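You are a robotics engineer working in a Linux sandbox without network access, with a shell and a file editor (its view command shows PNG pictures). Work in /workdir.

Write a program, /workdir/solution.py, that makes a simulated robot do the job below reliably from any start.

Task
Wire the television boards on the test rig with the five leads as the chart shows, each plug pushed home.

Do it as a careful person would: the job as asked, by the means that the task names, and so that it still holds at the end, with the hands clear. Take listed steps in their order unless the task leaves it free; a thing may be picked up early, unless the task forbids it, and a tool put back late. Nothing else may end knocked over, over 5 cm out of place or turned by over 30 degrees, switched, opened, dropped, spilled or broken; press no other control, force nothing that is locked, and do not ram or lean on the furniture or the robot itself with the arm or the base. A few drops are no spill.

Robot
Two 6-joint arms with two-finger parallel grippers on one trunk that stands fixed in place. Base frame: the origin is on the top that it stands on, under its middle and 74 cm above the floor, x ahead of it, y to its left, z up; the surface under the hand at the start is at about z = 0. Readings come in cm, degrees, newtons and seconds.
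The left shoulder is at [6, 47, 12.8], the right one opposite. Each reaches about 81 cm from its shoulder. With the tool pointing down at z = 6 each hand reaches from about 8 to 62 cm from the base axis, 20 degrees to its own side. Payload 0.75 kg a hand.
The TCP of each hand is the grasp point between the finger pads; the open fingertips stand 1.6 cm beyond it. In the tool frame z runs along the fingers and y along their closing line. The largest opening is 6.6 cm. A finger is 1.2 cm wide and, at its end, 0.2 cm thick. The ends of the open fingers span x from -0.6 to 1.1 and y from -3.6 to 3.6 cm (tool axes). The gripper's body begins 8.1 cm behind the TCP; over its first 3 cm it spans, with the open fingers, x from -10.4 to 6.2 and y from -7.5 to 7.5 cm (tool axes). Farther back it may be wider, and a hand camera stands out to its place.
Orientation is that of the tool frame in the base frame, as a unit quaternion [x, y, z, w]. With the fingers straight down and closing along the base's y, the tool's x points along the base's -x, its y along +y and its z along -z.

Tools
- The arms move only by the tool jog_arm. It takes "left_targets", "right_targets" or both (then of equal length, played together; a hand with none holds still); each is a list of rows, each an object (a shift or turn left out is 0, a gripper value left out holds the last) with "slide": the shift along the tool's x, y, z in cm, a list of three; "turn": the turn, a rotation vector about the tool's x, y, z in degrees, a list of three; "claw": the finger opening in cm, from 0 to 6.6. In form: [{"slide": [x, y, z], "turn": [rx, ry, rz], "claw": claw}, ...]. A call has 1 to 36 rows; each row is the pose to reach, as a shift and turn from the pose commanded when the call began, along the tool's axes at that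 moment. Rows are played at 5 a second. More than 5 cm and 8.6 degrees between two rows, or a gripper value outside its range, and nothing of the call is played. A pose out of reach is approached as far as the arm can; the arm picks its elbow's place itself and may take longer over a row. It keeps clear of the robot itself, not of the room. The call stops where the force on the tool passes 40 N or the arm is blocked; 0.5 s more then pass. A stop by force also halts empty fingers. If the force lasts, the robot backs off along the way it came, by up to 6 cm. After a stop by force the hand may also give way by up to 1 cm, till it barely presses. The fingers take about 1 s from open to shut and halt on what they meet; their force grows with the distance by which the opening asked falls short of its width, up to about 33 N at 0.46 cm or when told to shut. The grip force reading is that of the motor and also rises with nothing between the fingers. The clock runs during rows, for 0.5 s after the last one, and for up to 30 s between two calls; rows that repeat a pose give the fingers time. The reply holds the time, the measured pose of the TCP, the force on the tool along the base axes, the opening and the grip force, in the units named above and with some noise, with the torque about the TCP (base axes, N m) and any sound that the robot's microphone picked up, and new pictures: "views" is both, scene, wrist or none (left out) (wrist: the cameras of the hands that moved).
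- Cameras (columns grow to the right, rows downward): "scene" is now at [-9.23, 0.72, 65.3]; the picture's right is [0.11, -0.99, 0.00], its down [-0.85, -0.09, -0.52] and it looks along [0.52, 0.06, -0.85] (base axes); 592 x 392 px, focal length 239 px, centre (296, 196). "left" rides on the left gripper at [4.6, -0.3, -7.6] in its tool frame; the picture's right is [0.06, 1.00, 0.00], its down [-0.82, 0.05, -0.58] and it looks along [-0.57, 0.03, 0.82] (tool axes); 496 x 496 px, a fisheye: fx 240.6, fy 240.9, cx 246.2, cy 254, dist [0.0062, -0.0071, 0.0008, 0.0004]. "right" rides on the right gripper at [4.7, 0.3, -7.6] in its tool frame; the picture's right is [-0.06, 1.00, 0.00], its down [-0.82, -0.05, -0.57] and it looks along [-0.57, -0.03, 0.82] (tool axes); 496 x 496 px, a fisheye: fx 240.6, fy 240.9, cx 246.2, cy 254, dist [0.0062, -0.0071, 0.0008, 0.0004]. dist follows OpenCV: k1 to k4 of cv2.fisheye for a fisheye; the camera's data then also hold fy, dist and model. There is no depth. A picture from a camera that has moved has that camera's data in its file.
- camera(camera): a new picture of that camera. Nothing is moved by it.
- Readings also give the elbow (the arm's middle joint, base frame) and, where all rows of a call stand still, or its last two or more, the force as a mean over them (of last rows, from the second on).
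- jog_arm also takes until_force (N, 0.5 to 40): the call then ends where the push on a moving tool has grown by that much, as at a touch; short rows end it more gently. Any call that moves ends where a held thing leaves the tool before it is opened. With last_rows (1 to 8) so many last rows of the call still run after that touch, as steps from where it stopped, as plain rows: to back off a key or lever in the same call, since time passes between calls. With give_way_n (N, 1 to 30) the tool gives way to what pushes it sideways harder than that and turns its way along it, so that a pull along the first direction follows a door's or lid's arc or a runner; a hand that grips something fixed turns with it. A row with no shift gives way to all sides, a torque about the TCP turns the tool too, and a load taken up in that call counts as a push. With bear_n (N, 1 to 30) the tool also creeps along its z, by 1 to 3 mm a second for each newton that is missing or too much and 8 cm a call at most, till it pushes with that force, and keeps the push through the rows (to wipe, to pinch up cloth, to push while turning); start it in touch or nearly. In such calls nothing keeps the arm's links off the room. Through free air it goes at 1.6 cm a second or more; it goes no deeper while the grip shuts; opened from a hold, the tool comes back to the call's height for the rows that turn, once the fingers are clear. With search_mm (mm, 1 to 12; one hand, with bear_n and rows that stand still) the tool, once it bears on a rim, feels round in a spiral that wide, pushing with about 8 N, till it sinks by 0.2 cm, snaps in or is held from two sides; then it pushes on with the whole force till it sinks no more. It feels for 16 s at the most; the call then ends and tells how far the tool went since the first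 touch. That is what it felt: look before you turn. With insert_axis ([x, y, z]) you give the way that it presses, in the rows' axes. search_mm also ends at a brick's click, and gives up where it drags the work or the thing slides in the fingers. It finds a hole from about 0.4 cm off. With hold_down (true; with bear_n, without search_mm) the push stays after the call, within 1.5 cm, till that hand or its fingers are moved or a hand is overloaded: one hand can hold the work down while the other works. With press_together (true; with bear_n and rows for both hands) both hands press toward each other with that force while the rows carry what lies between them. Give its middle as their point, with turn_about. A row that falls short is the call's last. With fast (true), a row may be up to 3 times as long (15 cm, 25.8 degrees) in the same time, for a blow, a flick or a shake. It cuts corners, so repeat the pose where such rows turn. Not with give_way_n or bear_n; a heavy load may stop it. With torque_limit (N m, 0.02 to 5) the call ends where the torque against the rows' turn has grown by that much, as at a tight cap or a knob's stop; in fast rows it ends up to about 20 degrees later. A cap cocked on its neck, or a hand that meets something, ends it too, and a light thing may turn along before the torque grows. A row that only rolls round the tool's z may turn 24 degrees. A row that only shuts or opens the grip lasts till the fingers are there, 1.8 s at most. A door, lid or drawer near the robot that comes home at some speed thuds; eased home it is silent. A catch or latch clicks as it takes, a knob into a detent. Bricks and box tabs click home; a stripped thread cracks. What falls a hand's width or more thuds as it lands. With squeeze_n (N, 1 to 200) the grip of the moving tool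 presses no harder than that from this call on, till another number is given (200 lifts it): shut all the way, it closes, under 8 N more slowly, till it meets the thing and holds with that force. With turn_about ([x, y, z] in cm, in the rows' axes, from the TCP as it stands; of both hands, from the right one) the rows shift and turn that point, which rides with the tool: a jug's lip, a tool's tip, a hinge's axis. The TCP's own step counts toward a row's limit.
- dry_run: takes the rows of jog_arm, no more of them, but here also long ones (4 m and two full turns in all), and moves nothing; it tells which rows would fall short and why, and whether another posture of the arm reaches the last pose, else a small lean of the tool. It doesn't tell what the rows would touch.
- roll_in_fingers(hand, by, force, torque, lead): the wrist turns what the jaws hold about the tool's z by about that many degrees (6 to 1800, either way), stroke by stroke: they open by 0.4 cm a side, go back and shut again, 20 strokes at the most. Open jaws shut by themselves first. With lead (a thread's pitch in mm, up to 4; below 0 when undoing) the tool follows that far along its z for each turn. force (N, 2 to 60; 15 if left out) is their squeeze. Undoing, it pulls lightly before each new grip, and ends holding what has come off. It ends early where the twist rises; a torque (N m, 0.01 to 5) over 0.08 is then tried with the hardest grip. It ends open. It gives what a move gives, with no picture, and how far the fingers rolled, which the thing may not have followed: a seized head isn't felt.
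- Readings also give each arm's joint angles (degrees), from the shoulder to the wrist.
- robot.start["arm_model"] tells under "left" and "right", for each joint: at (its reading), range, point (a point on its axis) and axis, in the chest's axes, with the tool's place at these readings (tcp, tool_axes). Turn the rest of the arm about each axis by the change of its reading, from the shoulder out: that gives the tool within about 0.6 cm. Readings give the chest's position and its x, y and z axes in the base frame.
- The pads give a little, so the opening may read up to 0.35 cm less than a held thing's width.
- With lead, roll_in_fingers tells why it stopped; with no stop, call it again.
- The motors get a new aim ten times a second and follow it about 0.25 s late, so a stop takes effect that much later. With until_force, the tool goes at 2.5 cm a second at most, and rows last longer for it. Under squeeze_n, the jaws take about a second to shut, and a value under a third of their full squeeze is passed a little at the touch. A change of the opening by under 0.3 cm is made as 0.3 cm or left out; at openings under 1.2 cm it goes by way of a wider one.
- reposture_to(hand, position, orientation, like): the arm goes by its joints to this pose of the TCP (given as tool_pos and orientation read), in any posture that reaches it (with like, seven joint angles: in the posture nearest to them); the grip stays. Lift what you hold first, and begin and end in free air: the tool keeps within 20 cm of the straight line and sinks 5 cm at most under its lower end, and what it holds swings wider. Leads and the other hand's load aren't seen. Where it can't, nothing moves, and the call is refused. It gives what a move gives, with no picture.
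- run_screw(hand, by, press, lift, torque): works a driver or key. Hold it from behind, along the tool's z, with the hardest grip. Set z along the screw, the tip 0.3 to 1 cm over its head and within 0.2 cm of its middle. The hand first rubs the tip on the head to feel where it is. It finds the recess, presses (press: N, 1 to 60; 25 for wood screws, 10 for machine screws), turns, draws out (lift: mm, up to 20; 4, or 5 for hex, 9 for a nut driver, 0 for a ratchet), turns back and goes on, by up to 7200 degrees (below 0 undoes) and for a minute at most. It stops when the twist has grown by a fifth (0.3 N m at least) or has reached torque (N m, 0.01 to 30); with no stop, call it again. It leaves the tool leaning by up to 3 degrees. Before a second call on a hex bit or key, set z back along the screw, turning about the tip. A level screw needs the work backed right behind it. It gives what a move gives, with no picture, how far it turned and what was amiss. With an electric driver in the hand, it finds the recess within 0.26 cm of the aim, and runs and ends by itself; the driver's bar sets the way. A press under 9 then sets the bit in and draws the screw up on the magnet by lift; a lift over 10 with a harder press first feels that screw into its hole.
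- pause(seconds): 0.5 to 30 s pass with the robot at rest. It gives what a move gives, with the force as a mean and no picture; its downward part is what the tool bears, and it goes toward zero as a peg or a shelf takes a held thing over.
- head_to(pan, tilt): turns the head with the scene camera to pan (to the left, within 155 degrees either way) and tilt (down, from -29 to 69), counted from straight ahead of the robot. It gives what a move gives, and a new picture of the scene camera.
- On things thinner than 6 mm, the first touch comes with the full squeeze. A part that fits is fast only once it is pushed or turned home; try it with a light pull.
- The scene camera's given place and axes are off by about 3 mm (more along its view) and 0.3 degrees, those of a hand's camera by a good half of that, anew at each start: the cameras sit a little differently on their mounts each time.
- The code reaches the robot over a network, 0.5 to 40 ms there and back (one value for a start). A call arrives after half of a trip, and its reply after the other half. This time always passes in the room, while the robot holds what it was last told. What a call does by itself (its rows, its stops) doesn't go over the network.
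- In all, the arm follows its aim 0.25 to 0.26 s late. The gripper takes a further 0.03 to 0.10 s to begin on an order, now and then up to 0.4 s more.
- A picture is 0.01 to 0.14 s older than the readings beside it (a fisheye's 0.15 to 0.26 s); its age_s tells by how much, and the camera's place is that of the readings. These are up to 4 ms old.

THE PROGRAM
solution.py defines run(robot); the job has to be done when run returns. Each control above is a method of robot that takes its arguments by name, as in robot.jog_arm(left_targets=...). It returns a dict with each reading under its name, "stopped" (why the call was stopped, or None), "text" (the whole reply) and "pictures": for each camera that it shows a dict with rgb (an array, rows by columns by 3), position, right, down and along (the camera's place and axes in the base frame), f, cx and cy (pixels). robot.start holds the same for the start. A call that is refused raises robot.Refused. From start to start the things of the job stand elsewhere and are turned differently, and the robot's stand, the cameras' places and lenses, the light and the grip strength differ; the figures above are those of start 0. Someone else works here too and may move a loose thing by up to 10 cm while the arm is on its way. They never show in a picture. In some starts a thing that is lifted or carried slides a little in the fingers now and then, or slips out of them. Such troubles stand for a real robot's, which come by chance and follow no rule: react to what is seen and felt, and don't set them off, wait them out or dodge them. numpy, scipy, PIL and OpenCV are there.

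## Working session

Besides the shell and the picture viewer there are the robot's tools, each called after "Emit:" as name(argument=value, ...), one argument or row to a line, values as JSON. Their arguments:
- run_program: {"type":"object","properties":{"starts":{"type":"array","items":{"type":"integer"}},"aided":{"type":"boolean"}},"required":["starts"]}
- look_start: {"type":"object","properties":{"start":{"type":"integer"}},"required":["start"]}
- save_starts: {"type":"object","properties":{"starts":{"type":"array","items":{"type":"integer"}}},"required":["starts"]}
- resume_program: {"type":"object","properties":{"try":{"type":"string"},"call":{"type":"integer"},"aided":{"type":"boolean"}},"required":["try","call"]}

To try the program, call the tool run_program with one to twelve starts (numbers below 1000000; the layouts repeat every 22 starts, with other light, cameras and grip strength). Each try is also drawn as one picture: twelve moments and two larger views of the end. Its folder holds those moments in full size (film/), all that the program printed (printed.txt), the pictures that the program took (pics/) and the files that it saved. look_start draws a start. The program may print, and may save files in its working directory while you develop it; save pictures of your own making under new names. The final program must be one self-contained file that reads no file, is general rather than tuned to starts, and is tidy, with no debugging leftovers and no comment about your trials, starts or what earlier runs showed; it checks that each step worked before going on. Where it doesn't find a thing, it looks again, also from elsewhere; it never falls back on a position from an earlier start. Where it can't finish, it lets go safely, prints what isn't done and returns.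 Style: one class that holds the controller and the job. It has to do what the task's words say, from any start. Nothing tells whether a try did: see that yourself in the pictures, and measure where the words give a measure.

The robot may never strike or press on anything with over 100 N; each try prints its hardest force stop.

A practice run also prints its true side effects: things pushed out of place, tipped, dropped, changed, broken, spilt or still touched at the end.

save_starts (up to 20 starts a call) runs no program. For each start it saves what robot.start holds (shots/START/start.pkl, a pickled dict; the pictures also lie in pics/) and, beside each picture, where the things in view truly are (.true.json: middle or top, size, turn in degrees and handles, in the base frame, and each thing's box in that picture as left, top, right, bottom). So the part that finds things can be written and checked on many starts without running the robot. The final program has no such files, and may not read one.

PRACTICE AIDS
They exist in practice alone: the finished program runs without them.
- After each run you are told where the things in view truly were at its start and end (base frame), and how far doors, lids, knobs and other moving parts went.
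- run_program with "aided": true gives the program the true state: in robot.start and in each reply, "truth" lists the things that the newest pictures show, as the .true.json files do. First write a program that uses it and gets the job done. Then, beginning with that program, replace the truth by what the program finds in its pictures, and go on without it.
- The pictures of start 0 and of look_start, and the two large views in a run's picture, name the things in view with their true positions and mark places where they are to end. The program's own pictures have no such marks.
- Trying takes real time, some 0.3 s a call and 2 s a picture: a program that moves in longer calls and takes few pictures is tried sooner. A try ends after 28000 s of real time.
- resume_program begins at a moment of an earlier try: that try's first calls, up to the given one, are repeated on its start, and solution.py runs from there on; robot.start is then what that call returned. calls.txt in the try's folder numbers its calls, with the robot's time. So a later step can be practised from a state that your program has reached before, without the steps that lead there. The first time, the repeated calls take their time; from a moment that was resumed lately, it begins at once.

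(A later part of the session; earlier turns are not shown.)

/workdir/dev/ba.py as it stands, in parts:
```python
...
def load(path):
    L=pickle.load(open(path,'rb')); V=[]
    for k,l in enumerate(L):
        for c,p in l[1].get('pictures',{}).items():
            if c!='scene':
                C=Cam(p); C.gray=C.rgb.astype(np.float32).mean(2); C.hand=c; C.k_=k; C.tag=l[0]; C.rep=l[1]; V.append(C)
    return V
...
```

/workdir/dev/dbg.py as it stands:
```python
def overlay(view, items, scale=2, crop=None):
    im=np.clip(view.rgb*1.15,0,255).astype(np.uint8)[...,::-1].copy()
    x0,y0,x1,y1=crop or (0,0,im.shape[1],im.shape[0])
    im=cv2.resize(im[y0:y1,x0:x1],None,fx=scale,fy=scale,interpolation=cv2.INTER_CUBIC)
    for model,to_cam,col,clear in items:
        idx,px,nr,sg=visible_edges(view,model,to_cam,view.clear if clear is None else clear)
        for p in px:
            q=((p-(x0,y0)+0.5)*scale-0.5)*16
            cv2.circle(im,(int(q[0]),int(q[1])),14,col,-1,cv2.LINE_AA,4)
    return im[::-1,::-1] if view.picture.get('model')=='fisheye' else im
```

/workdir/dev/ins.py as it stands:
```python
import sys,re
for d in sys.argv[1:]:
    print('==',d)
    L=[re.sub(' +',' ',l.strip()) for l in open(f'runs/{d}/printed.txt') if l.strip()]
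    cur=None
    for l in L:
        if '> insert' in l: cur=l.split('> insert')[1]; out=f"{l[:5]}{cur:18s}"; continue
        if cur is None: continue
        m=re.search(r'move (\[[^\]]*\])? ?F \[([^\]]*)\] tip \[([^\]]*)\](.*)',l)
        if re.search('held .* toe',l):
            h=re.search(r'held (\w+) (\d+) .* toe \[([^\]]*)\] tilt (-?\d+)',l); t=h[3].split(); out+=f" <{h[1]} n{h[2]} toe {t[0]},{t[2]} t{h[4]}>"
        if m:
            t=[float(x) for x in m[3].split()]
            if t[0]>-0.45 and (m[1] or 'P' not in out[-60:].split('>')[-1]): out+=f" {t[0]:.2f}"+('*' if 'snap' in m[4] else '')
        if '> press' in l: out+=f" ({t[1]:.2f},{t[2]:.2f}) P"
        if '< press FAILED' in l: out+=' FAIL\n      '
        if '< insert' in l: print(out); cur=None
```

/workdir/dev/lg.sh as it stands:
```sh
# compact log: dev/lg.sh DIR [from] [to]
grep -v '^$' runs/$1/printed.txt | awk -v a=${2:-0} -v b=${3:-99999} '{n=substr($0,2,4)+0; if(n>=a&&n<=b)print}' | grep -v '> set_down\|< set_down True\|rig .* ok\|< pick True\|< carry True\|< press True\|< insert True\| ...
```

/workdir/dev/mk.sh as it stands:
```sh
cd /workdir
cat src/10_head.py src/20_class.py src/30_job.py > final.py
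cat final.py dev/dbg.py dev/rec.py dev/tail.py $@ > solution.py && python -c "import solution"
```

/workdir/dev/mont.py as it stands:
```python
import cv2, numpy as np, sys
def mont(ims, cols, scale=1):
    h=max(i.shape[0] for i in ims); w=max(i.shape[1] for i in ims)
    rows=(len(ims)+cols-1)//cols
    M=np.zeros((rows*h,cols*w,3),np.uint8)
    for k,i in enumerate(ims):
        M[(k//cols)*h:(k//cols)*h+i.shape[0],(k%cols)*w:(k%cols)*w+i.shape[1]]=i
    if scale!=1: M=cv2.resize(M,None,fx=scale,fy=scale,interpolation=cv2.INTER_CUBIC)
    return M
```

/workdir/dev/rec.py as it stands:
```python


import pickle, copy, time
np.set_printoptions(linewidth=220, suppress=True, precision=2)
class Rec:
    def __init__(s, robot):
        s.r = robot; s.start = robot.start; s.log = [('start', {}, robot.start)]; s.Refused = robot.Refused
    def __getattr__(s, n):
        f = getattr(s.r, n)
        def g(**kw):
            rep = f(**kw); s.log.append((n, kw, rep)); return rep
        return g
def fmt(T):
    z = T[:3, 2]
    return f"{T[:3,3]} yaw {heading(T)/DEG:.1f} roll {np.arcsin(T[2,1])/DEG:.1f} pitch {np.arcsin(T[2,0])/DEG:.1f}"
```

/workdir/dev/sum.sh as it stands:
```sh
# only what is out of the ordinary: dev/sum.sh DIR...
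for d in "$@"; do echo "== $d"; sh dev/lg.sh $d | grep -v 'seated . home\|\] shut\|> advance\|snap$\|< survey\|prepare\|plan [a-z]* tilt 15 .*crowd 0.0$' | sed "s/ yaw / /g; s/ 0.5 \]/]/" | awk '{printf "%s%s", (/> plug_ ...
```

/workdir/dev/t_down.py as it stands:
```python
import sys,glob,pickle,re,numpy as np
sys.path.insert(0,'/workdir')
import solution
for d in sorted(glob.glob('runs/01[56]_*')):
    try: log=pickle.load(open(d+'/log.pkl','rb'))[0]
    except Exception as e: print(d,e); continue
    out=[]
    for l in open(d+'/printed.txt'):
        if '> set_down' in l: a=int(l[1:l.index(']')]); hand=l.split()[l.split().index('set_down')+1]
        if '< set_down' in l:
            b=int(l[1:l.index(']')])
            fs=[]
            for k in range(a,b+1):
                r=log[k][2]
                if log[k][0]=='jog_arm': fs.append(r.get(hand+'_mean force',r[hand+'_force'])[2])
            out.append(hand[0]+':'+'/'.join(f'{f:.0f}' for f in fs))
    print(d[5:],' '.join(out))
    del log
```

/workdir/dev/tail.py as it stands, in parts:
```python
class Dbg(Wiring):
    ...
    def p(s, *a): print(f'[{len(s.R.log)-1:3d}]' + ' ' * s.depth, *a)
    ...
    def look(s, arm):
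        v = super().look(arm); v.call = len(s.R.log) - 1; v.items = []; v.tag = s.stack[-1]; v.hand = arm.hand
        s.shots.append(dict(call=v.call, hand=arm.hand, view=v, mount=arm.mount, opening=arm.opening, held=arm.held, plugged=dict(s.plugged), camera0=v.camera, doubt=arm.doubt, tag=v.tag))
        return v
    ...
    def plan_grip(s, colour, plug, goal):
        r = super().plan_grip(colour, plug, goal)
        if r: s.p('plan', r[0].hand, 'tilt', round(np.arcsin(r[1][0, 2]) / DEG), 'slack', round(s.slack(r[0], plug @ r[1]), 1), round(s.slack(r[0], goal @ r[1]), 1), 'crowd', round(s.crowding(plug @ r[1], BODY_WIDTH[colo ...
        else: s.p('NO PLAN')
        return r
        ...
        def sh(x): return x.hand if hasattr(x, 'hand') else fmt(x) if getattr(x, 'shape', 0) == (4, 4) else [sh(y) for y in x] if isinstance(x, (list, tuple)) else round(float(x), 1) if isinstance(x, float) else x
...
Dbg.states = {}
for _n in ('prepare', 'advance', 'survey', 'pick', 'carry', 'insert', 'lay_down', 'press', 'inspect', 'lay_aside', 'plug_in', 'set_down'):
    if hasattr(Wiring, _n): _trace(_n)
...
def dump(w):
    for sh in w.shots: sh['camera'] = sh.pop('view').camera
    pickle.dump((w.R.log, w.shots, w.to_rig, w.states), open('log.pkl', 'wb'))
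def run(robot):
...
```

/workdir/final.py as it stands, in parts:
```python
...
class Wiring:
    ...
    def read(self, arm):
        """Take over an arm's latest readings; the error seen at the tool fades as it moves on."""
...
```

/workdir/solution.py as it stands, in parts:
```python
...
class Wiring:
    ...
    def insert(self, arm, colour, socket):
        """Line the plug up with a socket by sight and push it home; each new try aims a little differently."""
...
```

```bash
cd /workdir && wc -l dev/dbg.py dev/rec.py dev/tail.py && python - <<'E'
def sub(path, old, new):
    s=open(path).read(); assert s.count(old)==1,(path,old,s.count(old)); open(path,'w').write(s.replace(old,new))
sub('dev/tail.py',"        if r: s.p('plan'","        if r[0]: s.p('plan'")
sub('dev/tail.py',"'lay_aside', 'plug_in', 'set_down')","'lay_aside', 'plug_in', 'set_down', 'shift')")
sub('dev/tail.py',"        s.shots.append(dict(call=v.call, hand=arm.hand, view=v,","        for old in s.shots[-2:]:\n            if 'view' in old: old['camera'] = old.pop('view').camera\n        s.shots.append(dict(call=v.call, hand=arm.hand, view=v,")
sub('dev/tail.py',"    for sh in w.shots: sh['camera'] = sh.pop('view').camera","    for sh in w.shots:\n        if 'view' in sh: sh['camera'] = sh.pop('view').camera")
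E
sh dev/mk.sh; python -m pyflakes final.py 2>&1 | head
```

```text
  10 dev/dbg.py
  15 dev/rec.py
  93 dev/tail.py
 118 total
python3.13: No module named pyflakes
```

Emit:
run_program(
  starts=[19,10,3,16],
  aided=true,
)

```text
start 19: the program ran to its end; ended at 641 s after 469 calls; force stops 0; side effects: none; picture: runs/017_start19/film.png
truly, at the start (base frame, cm): red lead middle [31.3, 38.5, 0.3]; red plug middle [39.9, 36.9, 0.5], turned -122.0 degrees; red plug middle [36.5, 31.4, 0.5], turned -122.0 degrees; black lead middle [21.8, 18.9, 0.3]; black plug middle [30.2, 21.9, 0.5], turned -92.0 degrees; black plug middle [30.0, 15.4, 0.5], turned -92.0 degrees; blue lead middle [19.7, -7.6, 0.3]; blue plug middle [26.2, -1.6, 0.5], turned -69.0 degrees; blue plug middle [28.6, -7.7, 0.5], turned -69.0 degrees; yellow lead middle [27.0, -29.4, 0.3]; yellow plug middle [32.9, -20.4, 0.5], turned -66.0 degrees; yellow plug middle [37.6, -30.9, 0.5], turned -66.0 degrees; green lead middle [28.3, 3.8, 0.3]; green plug middle [38.4, 12.9, 0.5], turned -89.0 degrees; green plug middle [38.6, -5.1, 0.5], turned -89.0 degrees; wiring chart middle [64.2, 0.3, 11.5], turned -90.0 degrees
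truly, at the end (base frame, cm): red lead middle [32.9, 24.8, 2.6]; red plug middle [40.9, 29.0, 3.9], turned -90.0 degrees; red plug middle [40.9, 20.7, 3.9], turned -90.0 degrees; black lead middle [32.8, 11.2, 2.9]; black plug middle [41.0, 14.8, 4.0], turned -90.0 degrees; black plug middle [41.0, 7.5, 4.0], turned -90.0 degrees; blue lead middle [32.9, -11.3, 2.4]; blue plug middle [40.9, -8.1, 3.9], turned -90.0 degrees; blue plug middle [40.9, -14.4, 4.0], turned -90.0 degrees; yellow lead middle [32.6, -11.7, 2.5]; yellow plug middle [40.9, -2.9, 3.9], turned -90.0 degrees; yellow plug middle [40.9, -20.6, 4.0], turned -92.0 degrees; green lead middle [32.8, -12.0, 3.0]; green plug middle [40.9, 2.3, 4.1], turned -90.0 degrees; green plug middle [40.9, -26.4, 3.9], turned -90.0 degrees
0.03 -0.02 -0.01] yaw 0.7 roll 1.5 pitch 0.8
[461]  rig right ok 139 0.97 [-0.01 -0.02 -0.08] [-0.16  0.09  0.1 ] at [ -2.85 -17.06   9.7 ]
[461]  seated 7 home 43 0.86 [ 0.   -0.04  0.01] yaw 1.1 roll 2.2 pitch 0.2
[461]  seated 8 home 27 0.82 [-0.03 -0.02 -0.04] yaw -2.4 roll -0.6 pitch 0.8
[466]  rig right ok 102 0.95 [ 0.02 -0.04 -0.12] [-0.28  0.2  -0.01] at [ -2.61 -29.02   9.91]
[466]  seated 9 home 40 0.87 [-0.02 -0.02  0.  ] yaw 1.8 roll 2.7 pitch -0.3
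All five leads are plugged home.

start 10: the program ran to its end; ended at 630 s after 474 calls; force stops 0; side effects: none; picture: runs/017_start10/film.png
truly, at the start (base frame, cm): red lead middle [7.6, 31.3, 0.3]; red plug middle [15.1, 36.1, 0.5], turned -79.0 degrees; red plug middle [16.2, 29.7, 0.5], turned -79.0 degrees; black lead middle [18.4, 28.5, 0.3]; black plug middle [27.1, 30.4, 0.5], turned -99.0 degrees; black plug middle [26.0, 24.0, 0.5], turned -99.0 degrees; blue lead middle [14.2, -14.1, 0.4]; blue plug middle [22.3, -9.7, 0.5], turned -80.0 degrees; blue plug middle [22.2, -15.8, 0.6], turned -76.0 degrees; yellow lead middle [11.8, -23.6, 0.4]; yellow plug middle [21.6, -21.7, 0.5], turned -114.0 degrees; yellow plug middle [18.7, -32.1, 0.5], turned -110.0 degrees; green lead middle [15.3, 4.5, 0.2]; green plug middle [25.5, 13.0, 0.5], turned -93.0 degrees; green plug middle [24.7, -5.0, 0.5], turned -93.0 degrees; wiring chart middle [54.4, 1.7, 11.5], turned -90.0 degrees
truly, at the end (base frame, cm): red lead middle [22.8, 24.9, 2.7]; red plug middle [30.9, 29.0, 4.0], turned -90.0 degrees; red plug middle [30.9, 20.7, 3.9], turned -90.0 degrees; black lead middle [22.8, 11.2, 2.9]; black plug middle [30.9, 14.8, 4.0], turned -90.0 degrees; black plug middle [30.9, 7.5, 4.0], turned -90.0 degrees; blue lead middle [24.7, -8.4, 2.5]; blue plug middle [30.9, -8.1, 4.0], turned -90.0 degrees; blue plug middle [30.9, -14.4, 4.0], turned -90.0 degrees; yellow lead middle [23.1, -12.2, 3.2]; yellow plug middle [31.0, -2.9, 4.0], turned -90.0 degrees; yellow plug middle [30.9, -20.6, 3.9], turned -90.0 degrees; green lead middle [23.0, -12.1, 2.6]; green plug middle [30.9, 2.3, 4.0], turned -90.0 degrees; green plug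 middle [30.9, -26.4, 4.0], turned -90.0 degrees
0.01 -0.04 -0.01] yaw 0.2 roll 0.7 pitch -1.1
[466]  rig right ok 152 0.96 [-0.03 -0.04 -0.06] [-0.16 -0.15  0.07] at [ -2.43 -17.2   10.01]
[466]  seated 7 home 44 0.88 [-0.   -0.02  0.01] yaw 1.0 roll 2.0 pitch -0.5
[466]  seated 8 home 30 0.91 [-0.01 -0.05 -0.03] yaw -0.9 roll 0.0 pitch 0.3
[471]  rig right ok 105 0.96 [-0.02 -0.03 -0.07] [-0.1   0.07 -0.01] at [ -2.64 -29.07   9.91]
[471]  seated 9 home 33 1.0 [-0.02 -0.04  0.02] yaw 0.5 roll 1.3 pitch -0.8
All five leads are plugged home.

start 3: the program ran to its end; ended at 651 s after 486 calls; force stops 0; side effects: none; picture: runs/017_start3/film.png
truly, at the start (base frame, cm): red lead middle [9.7, 26.6, 0.3]; red plug middle [18.3, 29.2, 0.5], turned -95.0 degrees; red plug middle [17.6, 22.6, 0.5], turned -95.0 degrees; black lead middle [19.2, 21.5, 0.3]; black plug middle [26.8, 26.1, 0.5], turned -80.0 degrees; black plug middle [27.9, 19.7, 0.5], turned -80.0 degrees; blue lead middle [13.7, -13.9, 0.3]; blue plug middle [21.0, -8.9, 0.5], turned -76.0 degrees; blue plug middle [22.4, -14.9, 0.5], turned -75.0 degrees; yellow lead middle [10.5, -22.9, 0.4]; yellow plug middle [20.3, -21.8, 0.5], turned -119.0 degrees; yellow plug middle [16.8, -32.3, 0.5], turned -120.0 degrees; green lead middle [14.2, 3.6, 0.2]; green plug middle [23.2, 13.4, 0.5], turned -85.0 degrees; green plug middle [24.8, -4.5, 0.5], turned -85.0 degrees; wiring chart middle [55.7, 0.9, 11.5], turned -90.0 degrees
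truly, at the end (base frame, cm): red lead middle [22.8, 24.9, 3.2]; red plug middle [30.9, 29.0, 4.0], turned -90.0 degrees; red plug middle [30.9, 20.7, 4.0], turned -90.0 degrees; black lead middle [22.8, 11.2, 2.9]; black plug middle [31.0, 14.8, 4.0], turned -90.0 degrees; black plug middle [30.9, 7.5, 4.0], turned -90.0 degrees; blue lead middle [22.8, -11.3, 2.7]; blue plug middle [30.9, -8.1, 4.0], turned -90.0 degrees; blue plug middle [30.9, -14.4, 4.0], turned -90.0 degrees; yellow lead middle [22.5, -11.8, 2.8]; yellow plug middle [30.9, -2.9, 3.9], turned -90.0 degrees; yellow plug middle [30.9, -20.6, 4.0], turned -90.0 degrees; green lead middle [23.1, -12.1, 3.2]; green plug middle [30.9, 2.3, 4.0], turned -90.0 degrees; green plug middle [30.9, -26.4, 4.0], turned -91.0 degrees
1 -0.06 -0.  ] yaw 0.6 roll 1.0 pitch -1.2
[478]  rig right ok 164 0.97 [-0.01 -0.04 -0.09] [-0.12  0.08  0.08] at [ -2.4  -16.93  10.14]
[478]  seated 7 home 33 0.89 [-0.01 -0.03  0.02] yaw 1.0 roll 1.7 pitch -0.6
[478]  seated 8 home 26 0.79 [ 0.02 -0.06 -0.01] yaw -1.8 roll -0.8 pitch -1.1
[483]  rig right ok 109 0.96 [-0.02 -0.05 -0.15] [-0.31  0.14 -0.  ] at [ -2.55 -29.07   9.91]
[483]  seated 9 home 33 1.0 [ 0.02  0.   -0.02] yaw -0.6 roll 0.3 pitch -1.6
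All five leads are plugged home.

start 16: the program ran to its end; ended at 621 s after 466 calls; force stops 0; side effects: none; picture: runs/017_start16/film.png
truly, at the start (base frame, cm): red lead middle [22.8, 33.4, 0.3]; red plug middle [31.4, 31.5, 0.5], turned -124.0 degrees; red plug middle [27.8, 26.1, 0.5], turned -124.0 degrees; black lead middle [19.1, 13.8, 0.3]; black plug middle [25.9, 19.4, 0.5], turned -72.0 degrees; black plug middle [28.0, 13.3, 0.5], turned -72.0 degrees; blue lead middle [24.6, -17.9, 0.3]; blue plug middle [32.8, -14.7, 0.5], turned -90.0 degrees; blue plug middle [32.8, -21.2, 0.5], turned -90.0 degrees; yellow lead middle [20.1, -27.9, 0.3]; yellow plug middle [25.1, -18.2, 0.5], turned -59.0 degrees; yellow plug middle [30.6, -28.5, 0.5], turned -59.0 degrees; green lead middle [20.2, 0.5, 0.2]; green plug middle [32.3, 6.3, 0.5], turned -107.0 degrees; green plug middle [27.1, -11.0, 0.5], turned -107.0 degrees; wiring chart middle [60.7, -2.0, 11.5], turned -89.0 degrees
truly, at the end (base frame, cm): red lead middle [27.9, 19.9, 2.8]; red plug middle [36.0, 24.0, 4.0], turned -90.0 degrees; red plug middle [35.9, 15.7, 3.9], turned -90.0 degrees; black lead middle [27.8, 6.2, 2.8]; black plug middle [35.9, 9.8, 3.9], turned -90.0 degrees; black plug middle [36.0, 2.5, 4.0], turned -90.0 degrees; blue lead middle [27.8, -16.3, 2.5]; blue plug middle [35.9, -13.2, 4.0], turned -90.0 degrees; blue plug middle [35.9, -19.4, 3.9], turned -90.0 degrees; yellow lead middle [27.6, -16.8, 2.7]; yellow plug middle [35.9, -7.9, 4.0], turned -90.0 degrees; yellow plug middle [35.9, -25.6, 3.9], turned -90.0 degrees; green lead middle [28.1, -17.1, 3.1]; green plug middle [36.0, -2.7, 4.0], turned -90.0 degrees; green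 plug middle [35.9, -31.4, 4.0], turned -91.0 degrees
01 -0.05  0.  ] yaw 0.8 roll 0.2 pitch -0.6
[458]  rig right ok 131 0.94 [-0.04 -0.02 -0.09] [-0.03  0.16  0.14] at [ -2.59 -17.08   9.73]
[458]  seated 7 home 37 1.0 [ 0.01 -0.02 -0.01] yaw 0.1 roll -0.1 pitch -2.2
[458]  seated 8 home 26 0.79 [ 0.01 -0.07 -0.03] yaw -2.0 roll -1.7 pitch 0.4
[463]  rig right ok 94 0.97 [-0.04 -0.12 -0.14] [-0.26  0.28  0.11] at [ -2.54 -29.23   9.81]
[463]  seated 9 home 33 1.0 [ 0.05  0.03 -0.01] yaw -0.5 roll -0.1 pitch -2.7
All five leads are plugged home.
```

```bash
cd /workdir && sh dev/sum.sh 017_start19 017_start10 017_start3 017_start16; sed -i 's/runs\/01\[56\]_\*/runs\/017_*/' dev/t_down.py; python dev/t_down.py; python dev/ins.py 017_start19 017_start10 017_start3 017_start16 | tail -50
```

```text
== 017_start19

[ 10] > lay_aside green [-7.8, -14.2, -2.6, -20.4]  ;[ 13] > shift green [-3.45 -4.81] 0.3 [-6. 2.39 0.5 ] 15.0  ;[ 25] > lay_down right green [-6. 2.39] 15.0  ;[ 29] < shift True
[ 34] > plug_in blue [-13.45 -7.55] 21.2 7  ;[ 65] < plug_in True
[ 70] > plug_in blue [-17.11 0.29] 78.0 6  ;[ 73] again TILTED [-17.01 0.31 0.65] 79.2 roll -8.0 pitch 2.1  ;[ 76] again TILTED [-17.01 0.32 0.71] 79.0 roll -9.4 pitch 1.0  ;[101] < plug_in True
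[112] > plug_in yellow [ -9.02 -20.31] 23.9 5  ;[145] < plug_in True
[151] > plug_in yellow [ -7.12 -22.82] -46.4 8  ;[179] < plug_in True
[187] > plug_in green [-6.27 1.88] 29.0 9  ;[220] < plug_in True
[226] > plug_in green [-7.06 2.87] 47.7 4  ;[262] < plug_in True
[268] > plug_in black [-12.12 15.78] -2.0 3  ;[301] < plug_in True
[306] > plug_in black [-10.46 21.4] 62.7 2  ;[337] < plug_in True
[342] > plug_in red [-5.54 32.03] -32.7 1  ;[377] < plug_in True
[382] > plug_in red [-5.13 33.09] 34.5 0  ;[399] held BAD 24 0.92 d [ 0.22 0.01 -0.19] [ -0.08 -25.64 0.72] toe [ 0.21 -0.02 0.01] tilt -11 w 1.3  ;[399] < insert FAILED  ;[399] > lay_down left red [-8. 29.45] -0.0  ;[403] < plug_in True
[408] > plug_in red [-6.69 30.27] 34.6 0  ;[440] < plug_in True  ;All five leads are plugged home.
== 017_start10

[ 10] > lay_aside green [-7.8, -14.2, -2.6, -20.4]  ;[ 13] > shift green [-7.32 -4.7] -2.2 [-7. 2.39 0.5 ] 15.0  ;[ 24] > lay_down right green [-7. 2.39] 15.0  ;[ 28] < shift True
[ 33] > plug_in blue [-9.68 -9.46] 9.3 6  ;[ 63] < plug_in True
[ 68] > plug_in blue [ -4.54 -17.59] -20.6 7  ;[ 97] < plug_in True
[105] > plug_in yellow [ -6.27 -23.07] -65.0 5  ;[134] < plug_in True
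[139] > plug_in yellow [-14.3 -24.64] -73.1 8  ;[169] < plug_in True
[177] > plug_in green [-6.84 2.22] 21.3 9  ;[208] < plug_in True
[214] > plug_in green [-8.79 2.29] 53.1 4  ;[243] < plug_in True  ;[248] OVER red black
[248] > lay_aside red [-7.8, -14.2, -2.6, -20.4, 2.6, -26.2, 15.1, 7.8, 30.8, 24.4]  ;[251] > shift red [-17.1 36.58] 11.9 [-6. 41.82 0.5 ] 15.0  ;[252] UNREACHABLE left [-17.27 36.54 1.95] left hand would fall short: row 1, 2 (row 1: the arm would meet the robot's body; short by 2.8 cm and 3.0 degrees; no clear posture reaches the las  ;[253] UNREACHABLE left [-17.57 36.48 1.99] left hand would fall short: row 1, 2 (row 1: the arm would meet the robot's body; short by 3.1 cm and 5.0 degrees; no clear posture reaches the las  ;[254] UNREACHABLE left [-16.98 36.6 1.86] left hand would fall short: row 1, 2 (row 1: the arm would meet the robot's body; short by 2.7 cm and 2.0 degrees; no clear posture reaches the last  ;[255] UNREACHABLE left [-17.8 36.43 1.97] left hand would fall short: row 1, 2 (row 1: the arm would meet the robot's body; short by 3.4 cm and 7.0 degrees; no clear posture 
[278] > plug_in black [-6.03 24.41] -10.2 3  ;[295] held BAD 27 0.87 d [ 0.24 0. -0.15] [ 0.1 -28.48 -0.45] toe [ 0.26 -0.01 0. ] tilt -13 w 1.6  ;[295] < insert FAILED  ;[295] > lay_down left black [-8. 7.89] -0.0  ;[299] < plug_in True
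[304] > plug_in black [-8.41 8.16] -6.4 3  ;[334] < plug_in True
[339] > plug_in black [-8.82 20.07] 52.6 2  ;[371] < plug_in True
[376] > plug_in red [-6.64 35.64] 32.0 1  ;[407] < plug_in True
[412] > plug_in red [-11.39 35.93] 69.6 0  ;[445] < plug_in True  ;All five leads are plugged home.
== 017_start3

[ 10] > lay_aside green [-7.8, -14.2, -2.6, -20.4]  ;[ 13] > shift green [-7.24 -4.25] 4.8 [-7. 2.39 0.5 ] 15.0  ;[ 25] > lay_down right green [-7. 2.39] 15.0  ;[ 29] < shift True
[ 34] > plug_in blue [-11.02 -8.72] 14.0 6  ;[ 66] < plug_in True
[ 71] > plug_in blue [ -5.34 -16.99] -29.3 7  ;[101] < plug_in True
[109] > plug_in yellow [-11.63 -21.47] -30.7 5  ;[143] < plug_in True
[148] > plug_in yellow [-14.28 -23.16] -70.6 8  ;[178] < plug_in True
[186] > plug_in green [-6.82 2.15] 22.6 9  ;[222] < plug_in True
[228] > plug_in green [-10.22 2.28] 56.9 4  ;[263] < plug_in True  ;[268] OVER red black
[268] > lay_aside red [-7.8, -14.2, -2.6, -20.4, 2.6, -26.2, 15.1, 7.8, 26.4, 19.9]  ;[271] > shift red [-13.88 29.66] -4.9 [-6. 37.4 0.5] 15.0  ;[282] move F [-3.94, 3.16, 12.88] miss [ 0. -0.03 0.17]   ;[284] > lay_down left red [-6. 37.4 0.5] 15.0  ;[288] < shift True  ;[293] NOT OVER red black
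[293] > plug_in black [-4.2 19.97] 9.9 3  ;[324] < plug_in True
[329] > lay_aside red [-7.8, -14.2, -2.6, -20.4, 2.6, -26.2, 15.1, 7.8]  ;[332] > shift red [-10.86 17.25] -47.5 [-11. 20.14 0.5 ] 15.0  ;[336] SIDESTEP 2.7  ;[342] move F [-2.62, 3.74, 11.97] miss [ 0.03 -0.06 0.08]   ;[344] > lay_down left red [-11. 20.14] 15.0  ;[348] < shift True
[353] > plug_in black [-5.51 21.29] 41.6 2  ;[364] move F [-2.6, 0.5, 11.9] miss [-0.02 -0.03 0.12]   ;[383] < plug_in True
[388] > plug_in red [-11.71 29.93] 20.3 0  ;[397] move F [-4.14, 1.1, 12.19] miss [-0.08 0.13 0.1 ]   ;[417] < plug_in True
[422] > plug_in red [-8.35 18.75] -46.3 1  ;[433] move F [-1.6, 3.52, 12.51] miss [ 0.1 -0.09 0.18]   ;[457] < plug_in True  ;All five leads are plugged home.
== 017_start16
  ;[ 10] OVER yellow blue
[ 10] > lay_aside yellow [-7.8, -14.2, -9.4, -15.9]  ;[ 13] > shift yellow [ -6.35 -23.43] 30.5 [ -6. -26.94 0.5 ] -15.0  ;[ 24] > lay_down right yellow [ -6. -26.94] -15.0  ;[ 28] < shift True  ;[ 33] OVER yellow blue
[ 33] > lay_aside yellow [-7.8, -14.2, -9.5, -15.9]  ;[ 36] > shift yellow [-11.86 -12.95] 22.0 [-12. -20.91 0.5 ] -15.0  ;[ 48] move F [-2.75, -5.37, 12.54] miss [ 0.1 -0.02 0.22]   ;[ 50] > lay_down right yellow [-12. -20.91] -15.0  ;[ 54] < shift True
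[ 59] > lay_aside green [-7.8, -14.2, -2.6, -20.4]  ;[ 62] > shift green [-9.85 -5.57] -16.7 [-10. 2.39 0.5 ] 15.0  ;[ 75] > lay_down right green [-10. 2.39] 15.0  ;[ 79] < shift True
[ 84] > plug_in blue [-4.22 -9.47] 2.2 6  ;[113] < plug_in True
[118] > plug_in blue [ -3.89 -15.96] -15.5 7  ;[145] < plug_in True
[150] > plug_in yellow [-11.79 -20.44] -11.6 5  ;[160] move F [-2.35, -0.4, 13.09] miss [0. 0.07 0.18]   ;[181] < plug_in True
[186] > plug_in yellow [ -8.56 -22.46] -51.8 8  ;[214] < plug_in True
[222] > plug_in green [-10.13 2.18] 13.8 9  ;[240] held SLID 26 1.0 d [ 0.1 -0.01 -0.15] [ -0.12 -11.58 -0.11] toe [0.32 0.01 0.06] tilt 3 w 1.29  ;[252] < plug_in True
[258] > plug_in green [-7.63 2.2] 50.6 4  ;[292] < plug_in True
[298] > plug_in black [-9.05 18.54] 18.2 3  ;[328] < plug_in True
[334] > plug_in black [-10.38 22.28] 64.5 2  ;[363] < plug_in True
[368] > plug_in red [-9.19 31.77] -33.9 1  ;[401] < plug_in True
[406] > plug_in red [-6.31 33.96] 41.8 0  ;[437] < plug_in True  ;All five leads are plugged home.
017_start10 r:2/1/1/4 r:1/1/2/4/8/-2 r:2/2/1/1 r:2/2/1 r:1/1/3/8/-0 r:1/1 l:-2/1/1/7 l:2/2/2/13/-1 l:1/2/2/2 l:1/1/1/2/0 l:-1/1/-0/6 l:2/2/0 l:-0/2/2/8/3
017_start16 r:1/1/2/6 r:1/2/7/13/-1 r:1/1/1/5/3/3 r:2/1/1/2 r:1/1/-0 r:2/2/4/13/-2 r:2/2/2 r:2/1/1/5/3/1 r:1/1/2/1 l:2/1/-1/5 l:1/2/1/4 l:1/2/2/7/-1 l:1/2/1/2/1
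017_start19 r:-2/1/-1 r:2/1/8/-1 r:1/2/10/-2 r:1/1/1/5 r:-1/2/0 r:0/1/-1/-1/-1 l:-3/2/1/1/-0 l:2/1/6/10/-1 l:1/1/1/6 l:1/2/-0/2/0 l:-1/2/1/5 l:-1/2/1
017_start3 r:1/2/1/1 r:1/1/2/2/1/5 r:2/2/1/1 r:2/1/2/4/6/7 r:2/1/2/4 r:0/2/0/0/4 l:-1/1/6/8/-1 l:2/2/13/-2 l:2/2/3 l:1/4/12/-1 l:1/2/3/7/12/-2 l:2/1/12/-1 l:2/1/3/13/-2
== 017_start19
[ 48] right blue 7      <ok n21 toe 0.36,-0.06 t15> -0.44 -0.44 -0.01 -0.01 (-0.08,-0.07) P 0.09 0.13 0.19 0.29 0.73*
[ 83] right blue 6      <ok n27 toe 0.52,0.16 t17> -0.10 -0.05 -0.02 (0.05,-0.01) P 0.04 0.12 0.20 0.23 0.67*
[126] right yellow 5    <ok n18 toe 0.35,-0.12 t18> -0.02 0.02 0.03 -0.02 (0.05,-0.05) P 0.08 0.12 0.18 0.24 0.37 0.70*
[165] right yellow 8    <ok n18 toe 0.33,-0.14 t15> -0.10 -0.07 (0.04,0.01) P 0.03 0.06 0.20 0.52*
[202] right green 9     <ok n18 toe 0.25,-0.11 t14> 0.02 0.02 0.04 0.05 0.05 (0.09,-0.05) P 0.06 0.06 0.10 0.34 0.69*
[242] left green 4      <ok n19 toe 0.25,-0.11 t14> -0.34 -0.01 -0.00 0.01 -0.05 (0.08,-0.05) P 0.05 0.08 0.15 0.23 0.50 0.73*
[284] left black 3      <ok n20 toe 0.15,-0.02 t15> -0.04 0.02 (-0.09,-0.01) P 0.16 0.25 0.38 0.47 0.82*
[320] left black 2      <ok n22 toe 0.32,-0.1 t15> -0.09 -0.02 (-0.01,-0.04) P 0.03 0.08 0.16 0.38 0.73*
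[356] left red 1        <ok n20 toe 0.4,-0.04 t17> -0.00 0.02 0.02 0.03 0.01 0.01 0.05 0.05 (0.11,-0.04) P 0.12 0.15 0.28 0.36 0.72*
[397] left red 0        <BAD n24 toe 0.21,0.01 t-11>
[423] left red 0        <ok n18 toe 0.3,-0.22 t17> -0.10 -0.07 -0.05 (-0.08,0.00) P -0.02 0.07 0.19 0.27 0.61*
== 017_start10
[ 49] right blue 6      <ok n25 toe 0.29,-0.01 t15> -0.08 0.01 (-0.03,-0.03) P 0.09 0.19 0.29 0.73*
[ 82] right blue 7      <ok n21 toe 0.36,-0.03 t19> -0.06 -0.00 (-0.01,-0.02) P 0.12 0.16 0.29 0.38 0.73*
[118] right yellow 5    <ok n22 toe 0.47,-0.02 t14> -0.17 -0.12 -0.06 (0.04,-0.00) P 0.04 0.10 0.22 0.67*
[153] right yellow 8    <ok n19 toe 0.28,-0.16 t16> -0.06 -0.03 (0.04,-0.04) P 0.05 0.17 0.27 0.39 0.75*
[188] right green 9     <ok n17 toe 0.28,-0.05 t14> -0.44 -0.03 -0.01 0.03 0.03 0.03 0.05 0.05 0.05 (0.10,0.01) P 0.05 0.08 0.24 0.65*
[228] left green 4      <ok n18 toe 0.27,-0.11 t14> -0.07 -0.02 (-0.05,0.01) P 0.09 0.13 0.15 0.27 0.70*
[293] left black 3      <BAD n27 toe 0.26,0. t-13>
[318] left black 3      <ok n22 toe 0.34,-0.01 t15> -0.36 -0.06 0.01 (0.00,-0.04) P 0.05 0.14 0.25 0.39 0.75*
[356] left black 2      <ok n23 toe 0.18,-0.1 t11> -0.04 -0.02 (-0.05,-0.04) P 0.10 0.15 0.25 0.36 0.72*
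[389] left red 1        <ok n19 toe 0.27,-0.09 t12> -0.39 -0.44 -0.04 -0.04 (0.05,-0.04) P -0.01 0.06 0.07 0.11 0.58*
[429] left red 0        <ok n18 toe 0.27,-0.11 t13> -0.13 -0.03 -0.02 -0.03 (-0.08,-0.01) P 0.04 0.12 0.23 0.60*
== 017_start3
[ 51] right blue 6      <ok n23 toe 0.32,-0.08 t14> -0.09 -0.02 (0.00,-0.02) P 0.06 0.14 0.17 0.25 0.74*
[ 85] right blue 7      <ok n23 toe 0.3,-0.07 t16> -0.11 -0.09 -0.01 (0.03,-0.02) P 0.10 0.14 0.31 0.37 0.72*
[126] right yellow 5    <ok n16 toe 0.18,-0.12 t17> -0.12 -0.13 -0.08 (-0.03,-0.03) P 0.08 0.16 0.31 0.36 0.74*
[163] right yellow 8    <ok n18 toe 0.29,-0.12 t14> -0.10 -0.02 (0.07,0.01) P 0.06 0.13 0.29 0.38 0.73*
[201] right green 9     <ok n18 toe 0.27,-0.11 t14> -0.06 -0.00 0.00 0.00 0.00 0.01 (0.02,0.03) P 0.08 0.12 0.21 0.31 0.69*
[246] left green 4      <ok n22 toe 0.6,0.01 t13> -0.37 -0.10 0.01 (0.04,0.03) P 0.06 0.17 0.18 0.35 0.73*
[305] left black 3      <ok n22 toe 0.28,0.03 t16> -0.36 -0.35 -0.03 0.03 0.03 -0.01 (0.06,-0.06) P 0.02 0.20 0.31 0.45 0.81*
[368] left black 2      <ok n22 toe 0.15,0.1 t14> -0.06 -0.00 (-0.05,-0.03) P 0.12 0.18 0.26 0.36 0.75*
[401] left red 0        <ok n18 toe 0.32,0.08 t14> 0.00 0.08 (-0.01,0.01) P 0.13 0.22 0.32 0.42 0.76*
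[437] left red 1        <ok n21 toe 0.51,-0.04 t13> -0.11 -0.07 -0.00 0.03 0.03 0.04 0.04 0.04 (-0.05,0.05) P 0.05 0.15 0.28 0.70*
== 017_start16
[ 98] right blue 6      <ok n24 toe 0.27,-0.02 t16> -0.07 -0.00 (0.02,-0.05) P 0.09 0.11 0.18 0.27 0.70*
[131] right blue 7      <ok n23 toe 0.29,-0.06 t17> 0.00 0.04 (0.05,-0.06) P 0.04 0.13 0.35 0.76*
[164] right yellow 5    <ok n20 toe 0.34,-0.02 t15> -0.44 -0.11 -0.09 -0.06 (0.02,-0.06) P 0.08 0.14 0.22 0.36 0.72*
[198] right yellow 8    <ok n20 toe 0.32,-0.11 t16> -0.06 0.02 (0.04,-0.02) P 0.09 0.16 0.32 0.70*
[238] right green 9     <SLID n26 toe 0.32,0.06 t3> -0.07 -0.01 (-0.05,0.04) P 0.03 0.12 0.29 0.68*
[274] right green 4     <ok n22 toe 0.43,-0.04 t14> -0.15 -0.14 0.01 0.01 (-0.08,-0.06) P 0.07 0.17 0.24 0.39 0.70*
[311] left black 3      <ok n22 toe 0.31,-0.11 t15> -0.30 0.03 0.02 (-0.03,-0.04) P 0.10 0.19 0.27 0.38 0.74*
[348] left black 2      <ok n22 toe 0.24,-0.15 t13> -0.40 -0.09 -0.08 (-0.04,-0.03) P 0.02 0.04 0.25 0.31 0.64*
[384] left red 1        <ok n22 toe 0.51,-0.11 t15> -0.08 -0.06 -0.06 (-0.08,0.02) P -0.02 0.09 0.22 0.63*
[421] left red 0        <ok n18 toe 0.31,-0.08 t14> -0.06 -0.05 -0.03 -0.01 (-0.08,-0.01) P 0.01 0.15 0.30 0.67*
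```

View /workdir/runs/017_start10/film.png

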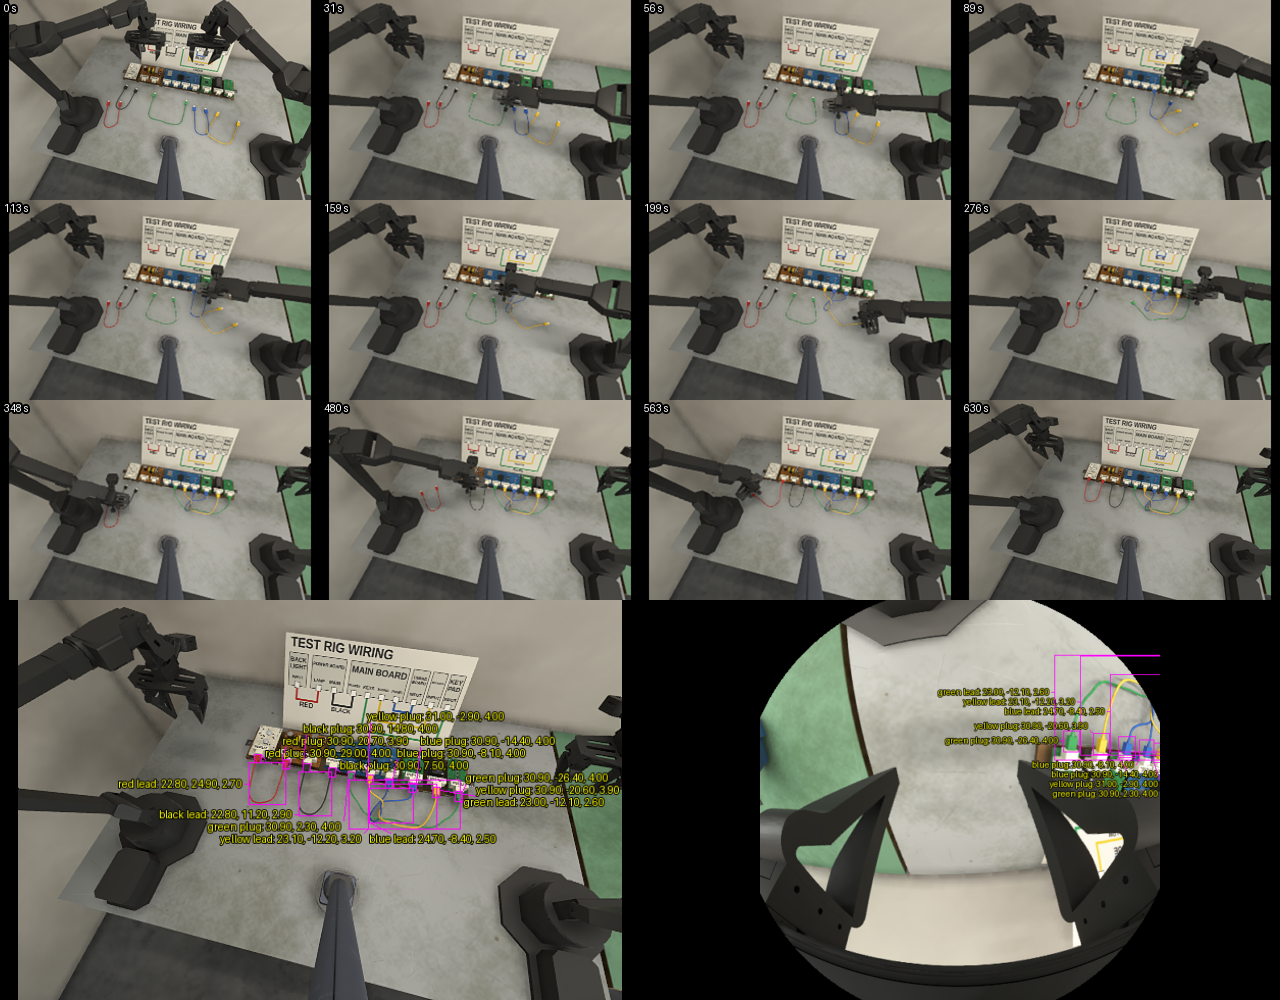

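```bash
cd /workdir && cat dev/show.py | head -30; ls runs/017_start19 | grep -E '^d(39[0-9]|42[0-9])'; ls runs/017_start10 | grep -E '^d(29[0-9]|3[12][0-9])'; ls runs/017_start16 | grep -E '^d(24[0-9])'
```

```text
import sys,glob; sys.path.insert(0,'dev')
from mont import *
d=sys.argv[1]; cols=int(sys.argv[2]); crop=[int(x) for x in sys.argv[3].split(',')]; sc=float(sys.argv[4])
ims=[]
for k in sys.argv[5:]:
    for f in sorted(glob.glob(f'{d}/d{k}_*.jpg'),key=lambda f:'rig' in f)[:1]:
        im=cv2.imread(f)[crop[1]:crop[3],crop[0]:crop[2]].copy(); im=cv2.resize(im,None,fx=sc,fy=sc,interpolation=cv2.INTER_AREA if sc<1 else cv2.INTER_CUBIC)
        cv2.putText(im,f.split('/')[-1][:-4],(4,16),0,0.55,(0,255,255),1,cv2.LINE_AA); ims.append(im)
cv2.imwrite('dev/v/a.png',mont(ims,cols))
d399_insert.jpg
d425_insert.jpg
d428_insert.jpg
d295_insert.jpg
d310_pick.jpg
d320_insert.jpg
d323_insert.jpg
d240_insert.jpg
d242_insert.jpg
```

```bash
cd /workdir && python - <<'E'
import sys,pickle,numpy as np,cv2
sys.path.insert(0,'/workdir'); sys.path.insert(0,'dev')
import solution
from mont import mont
ims=[]
for d,c in (('017_start19',399),('017_start19',425),('017_start10',295),('017_start10',320),('017_start16',240)):
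    log,shots,_,_=pickle.load(open(f'runs/{d}/log.pkl','rb'))
    sh=[s for s in shots if s['call']==c][0]
    raw=log[c][2]['pictures'][sh['hand']]['rgb'][...,::-1]
    raw=cv2.resize(raw,None,fx=2,fy=2,interpolation=cv2.INTER_CUBIC)[::-1,::-1]
    ov=cv2.imread(f'runs/{d}/d{c}_insert.jpg')
    for im in (raw,ov):
        ims.append(cv2.resize(im[340:620,380:620],None,fx=1.3,fy=1.3,interpolation=cv2.INTER_CUBIC))
    del log
cv2.imwrite('dev/v/a.png',np.vstack([np.hstack(ims[0::2]),np.hstack(ims[1::2])]))
E
```

```text
(no output)
```

View /workdir/dev/v/a.png

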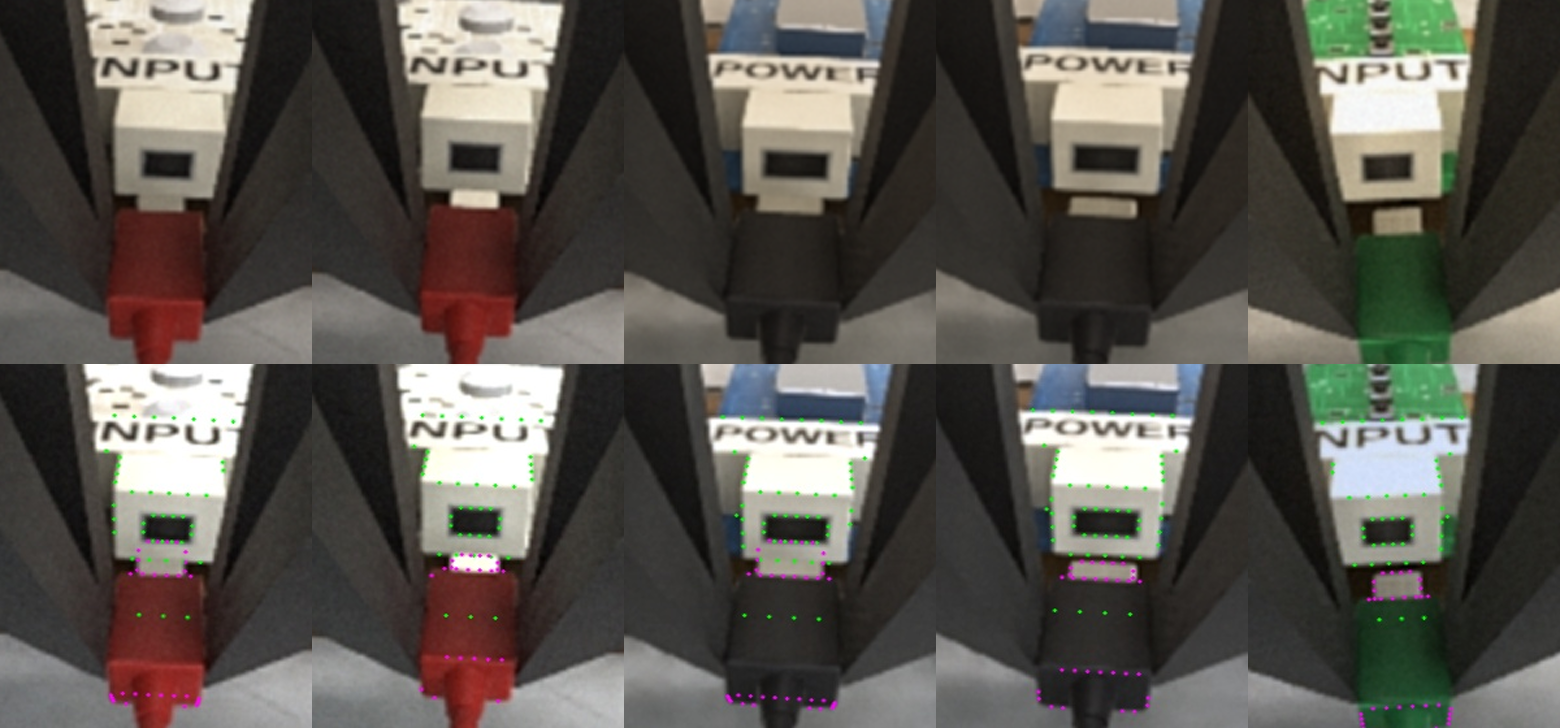

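```bash
cd /workdir && grep -h 'held \(BAD\|SLID\)' runs/01[2-7]_*/printed.txt | sed 's/  */ /g' | cut -c1-150; cat dev/t_held2.py
```

```text
[252] held BAD 22 1.0 d [ 0.05 -0.02 -0.02] [-0.02 1.75 -0.21] toe [0.1 0.01 0.58] tilt 20 w 1.27
[440] held BAD 27 0.93 d [ 0.09 -0.15 -0.1 ] [ 0.1 -23.49 0.05] toe [ 0.3 0.15 -0.12] tilt -9 w 1.3
[330] held BAD 23 0.88 d [ 0.12 -0.01 -0.18] [ -0.21 -23.54 0.54] toe [ 0.3 -0.01 -0.02] tilt -8 w 1.29
[120] held BAD 22 0.85 d [ 0.15 -0.01 -0.07] [ 0.02 -20.36 -0. ] toe [ 0.22 -0. -0.07] tilt -5 w 1.27
[271] held BAD 27 0.87 d [ 0.12 -0.01 -0.18] [ 0.32 -30.04 -1.24] toe [ 0.24 0.01 -0.07] tilt -14 w 1.59
[122] held SLID 23 0.88 d [ 0.21 -0.01 -0.07] [ -0.08 -16.18 0.39] toe [ 0.25 -0. 0.02] tilt -1 w 1.29
[134] held SLID 16 0.84 d [ 0.19 -0.02 -0.24] [ 0.09 10.41 -0.57] toe [0.03 0.02 0.24] tilt 9 w 1.29
[238] held BAD 25 1.0 d [-0.35 -0.01 -0.08] [ 0.02 -0.06 0.33] toe [ 0.93 -0. -0.1 ] tilt 13 w 1.29
[125] held SLID 22 1.0 d [ 0.37 -0.02 -0.24] [ 0.02 -2.44 -0.19] toe [-0.04 0.01 0.15] tilt 13 w 1.6
[407] held SLID 28 1.0 d [-0.01 -0. -0.14] [ -0.07 -16.61 0.02] toe [0.62 0.01 0.08] tilt -3 w 1.29
[117] held BAD 24 0.92 d [ 0.22 -0. -0.12] [ -0.17 -24.54 0.58] toe [ 0.2 -0.01 0.01] tilt -10 w 1.29
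[295] held BAD 27 0.87 d [ 0.24 0. -0.15] [ 0.1 -28.48 -0.45] toe [ 0.26 -0.01 0. ] tilt -13 w 1.6
[240] held SLID 26 1.0 d [ 0.1 -0.01 -0.15] [ -0.12 -11.58 -0.11] toe [0.32 0.01 0.06] tilt 3 w 1.29
[399] held BAD 24 0.92 d [ 0.22 0.01 -0.19] [ -0.08 -25.64 0.72] toe [ 0.21 -0.02 0.01] tilt -11 w 1.3
import sys,pickle,time; sys.path.insert(0,'.')
from final import *
np.set_printoptions(precision=2,suppress=True,linewidth=200)
t=time.process_time()
for d,s,P,colour,res in pickle.load(open('dev/held.pkl','rb')):
    v=make_view(P,s['camera'],hand_mask(P,s['mount'],s['opening'])); tool=v.camera@inverse(s['mount']); H=tool@s['held']
    fit=fit_plug(v,colour,H,(0.15,0.04,0.1,1,2,1.2),span=6)
    guesses=[H@pose((x,0,z),(0,p*DEG,0)) for x,z in ((0,0),(-0.3,-0.3),(0.3,0)) for p in (-24,-12,0,12)]
    fits=[fit_plug(v,colour,g,(0.17,0.04,0.13,1,5,1.2),span=14) for g in guesses]
    m=lambda f:f.share+f.count/25
    b=max(fits,key=m)
    if m(b)>m(fit)+0.2 or res=='FAIL':
        dd=twist(inverse(fit.pose)@b.pose); tip=apply(inverse(fit.pose)@b.pose,(TIP_END,0,0))-(TIP_END,0,0)
        print(d[5:],s['call'],colour,res,'near',fit.count,round(fit.share,2),'wide',b.count,round(b.share,2),'gain',round(m(b)-m(fit),2),'tip',tip,'pitch',round(dd[4]/DEG),'hyp',[f is b for f in fits].index(True)//4)
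print(time.process_time()-t)
```

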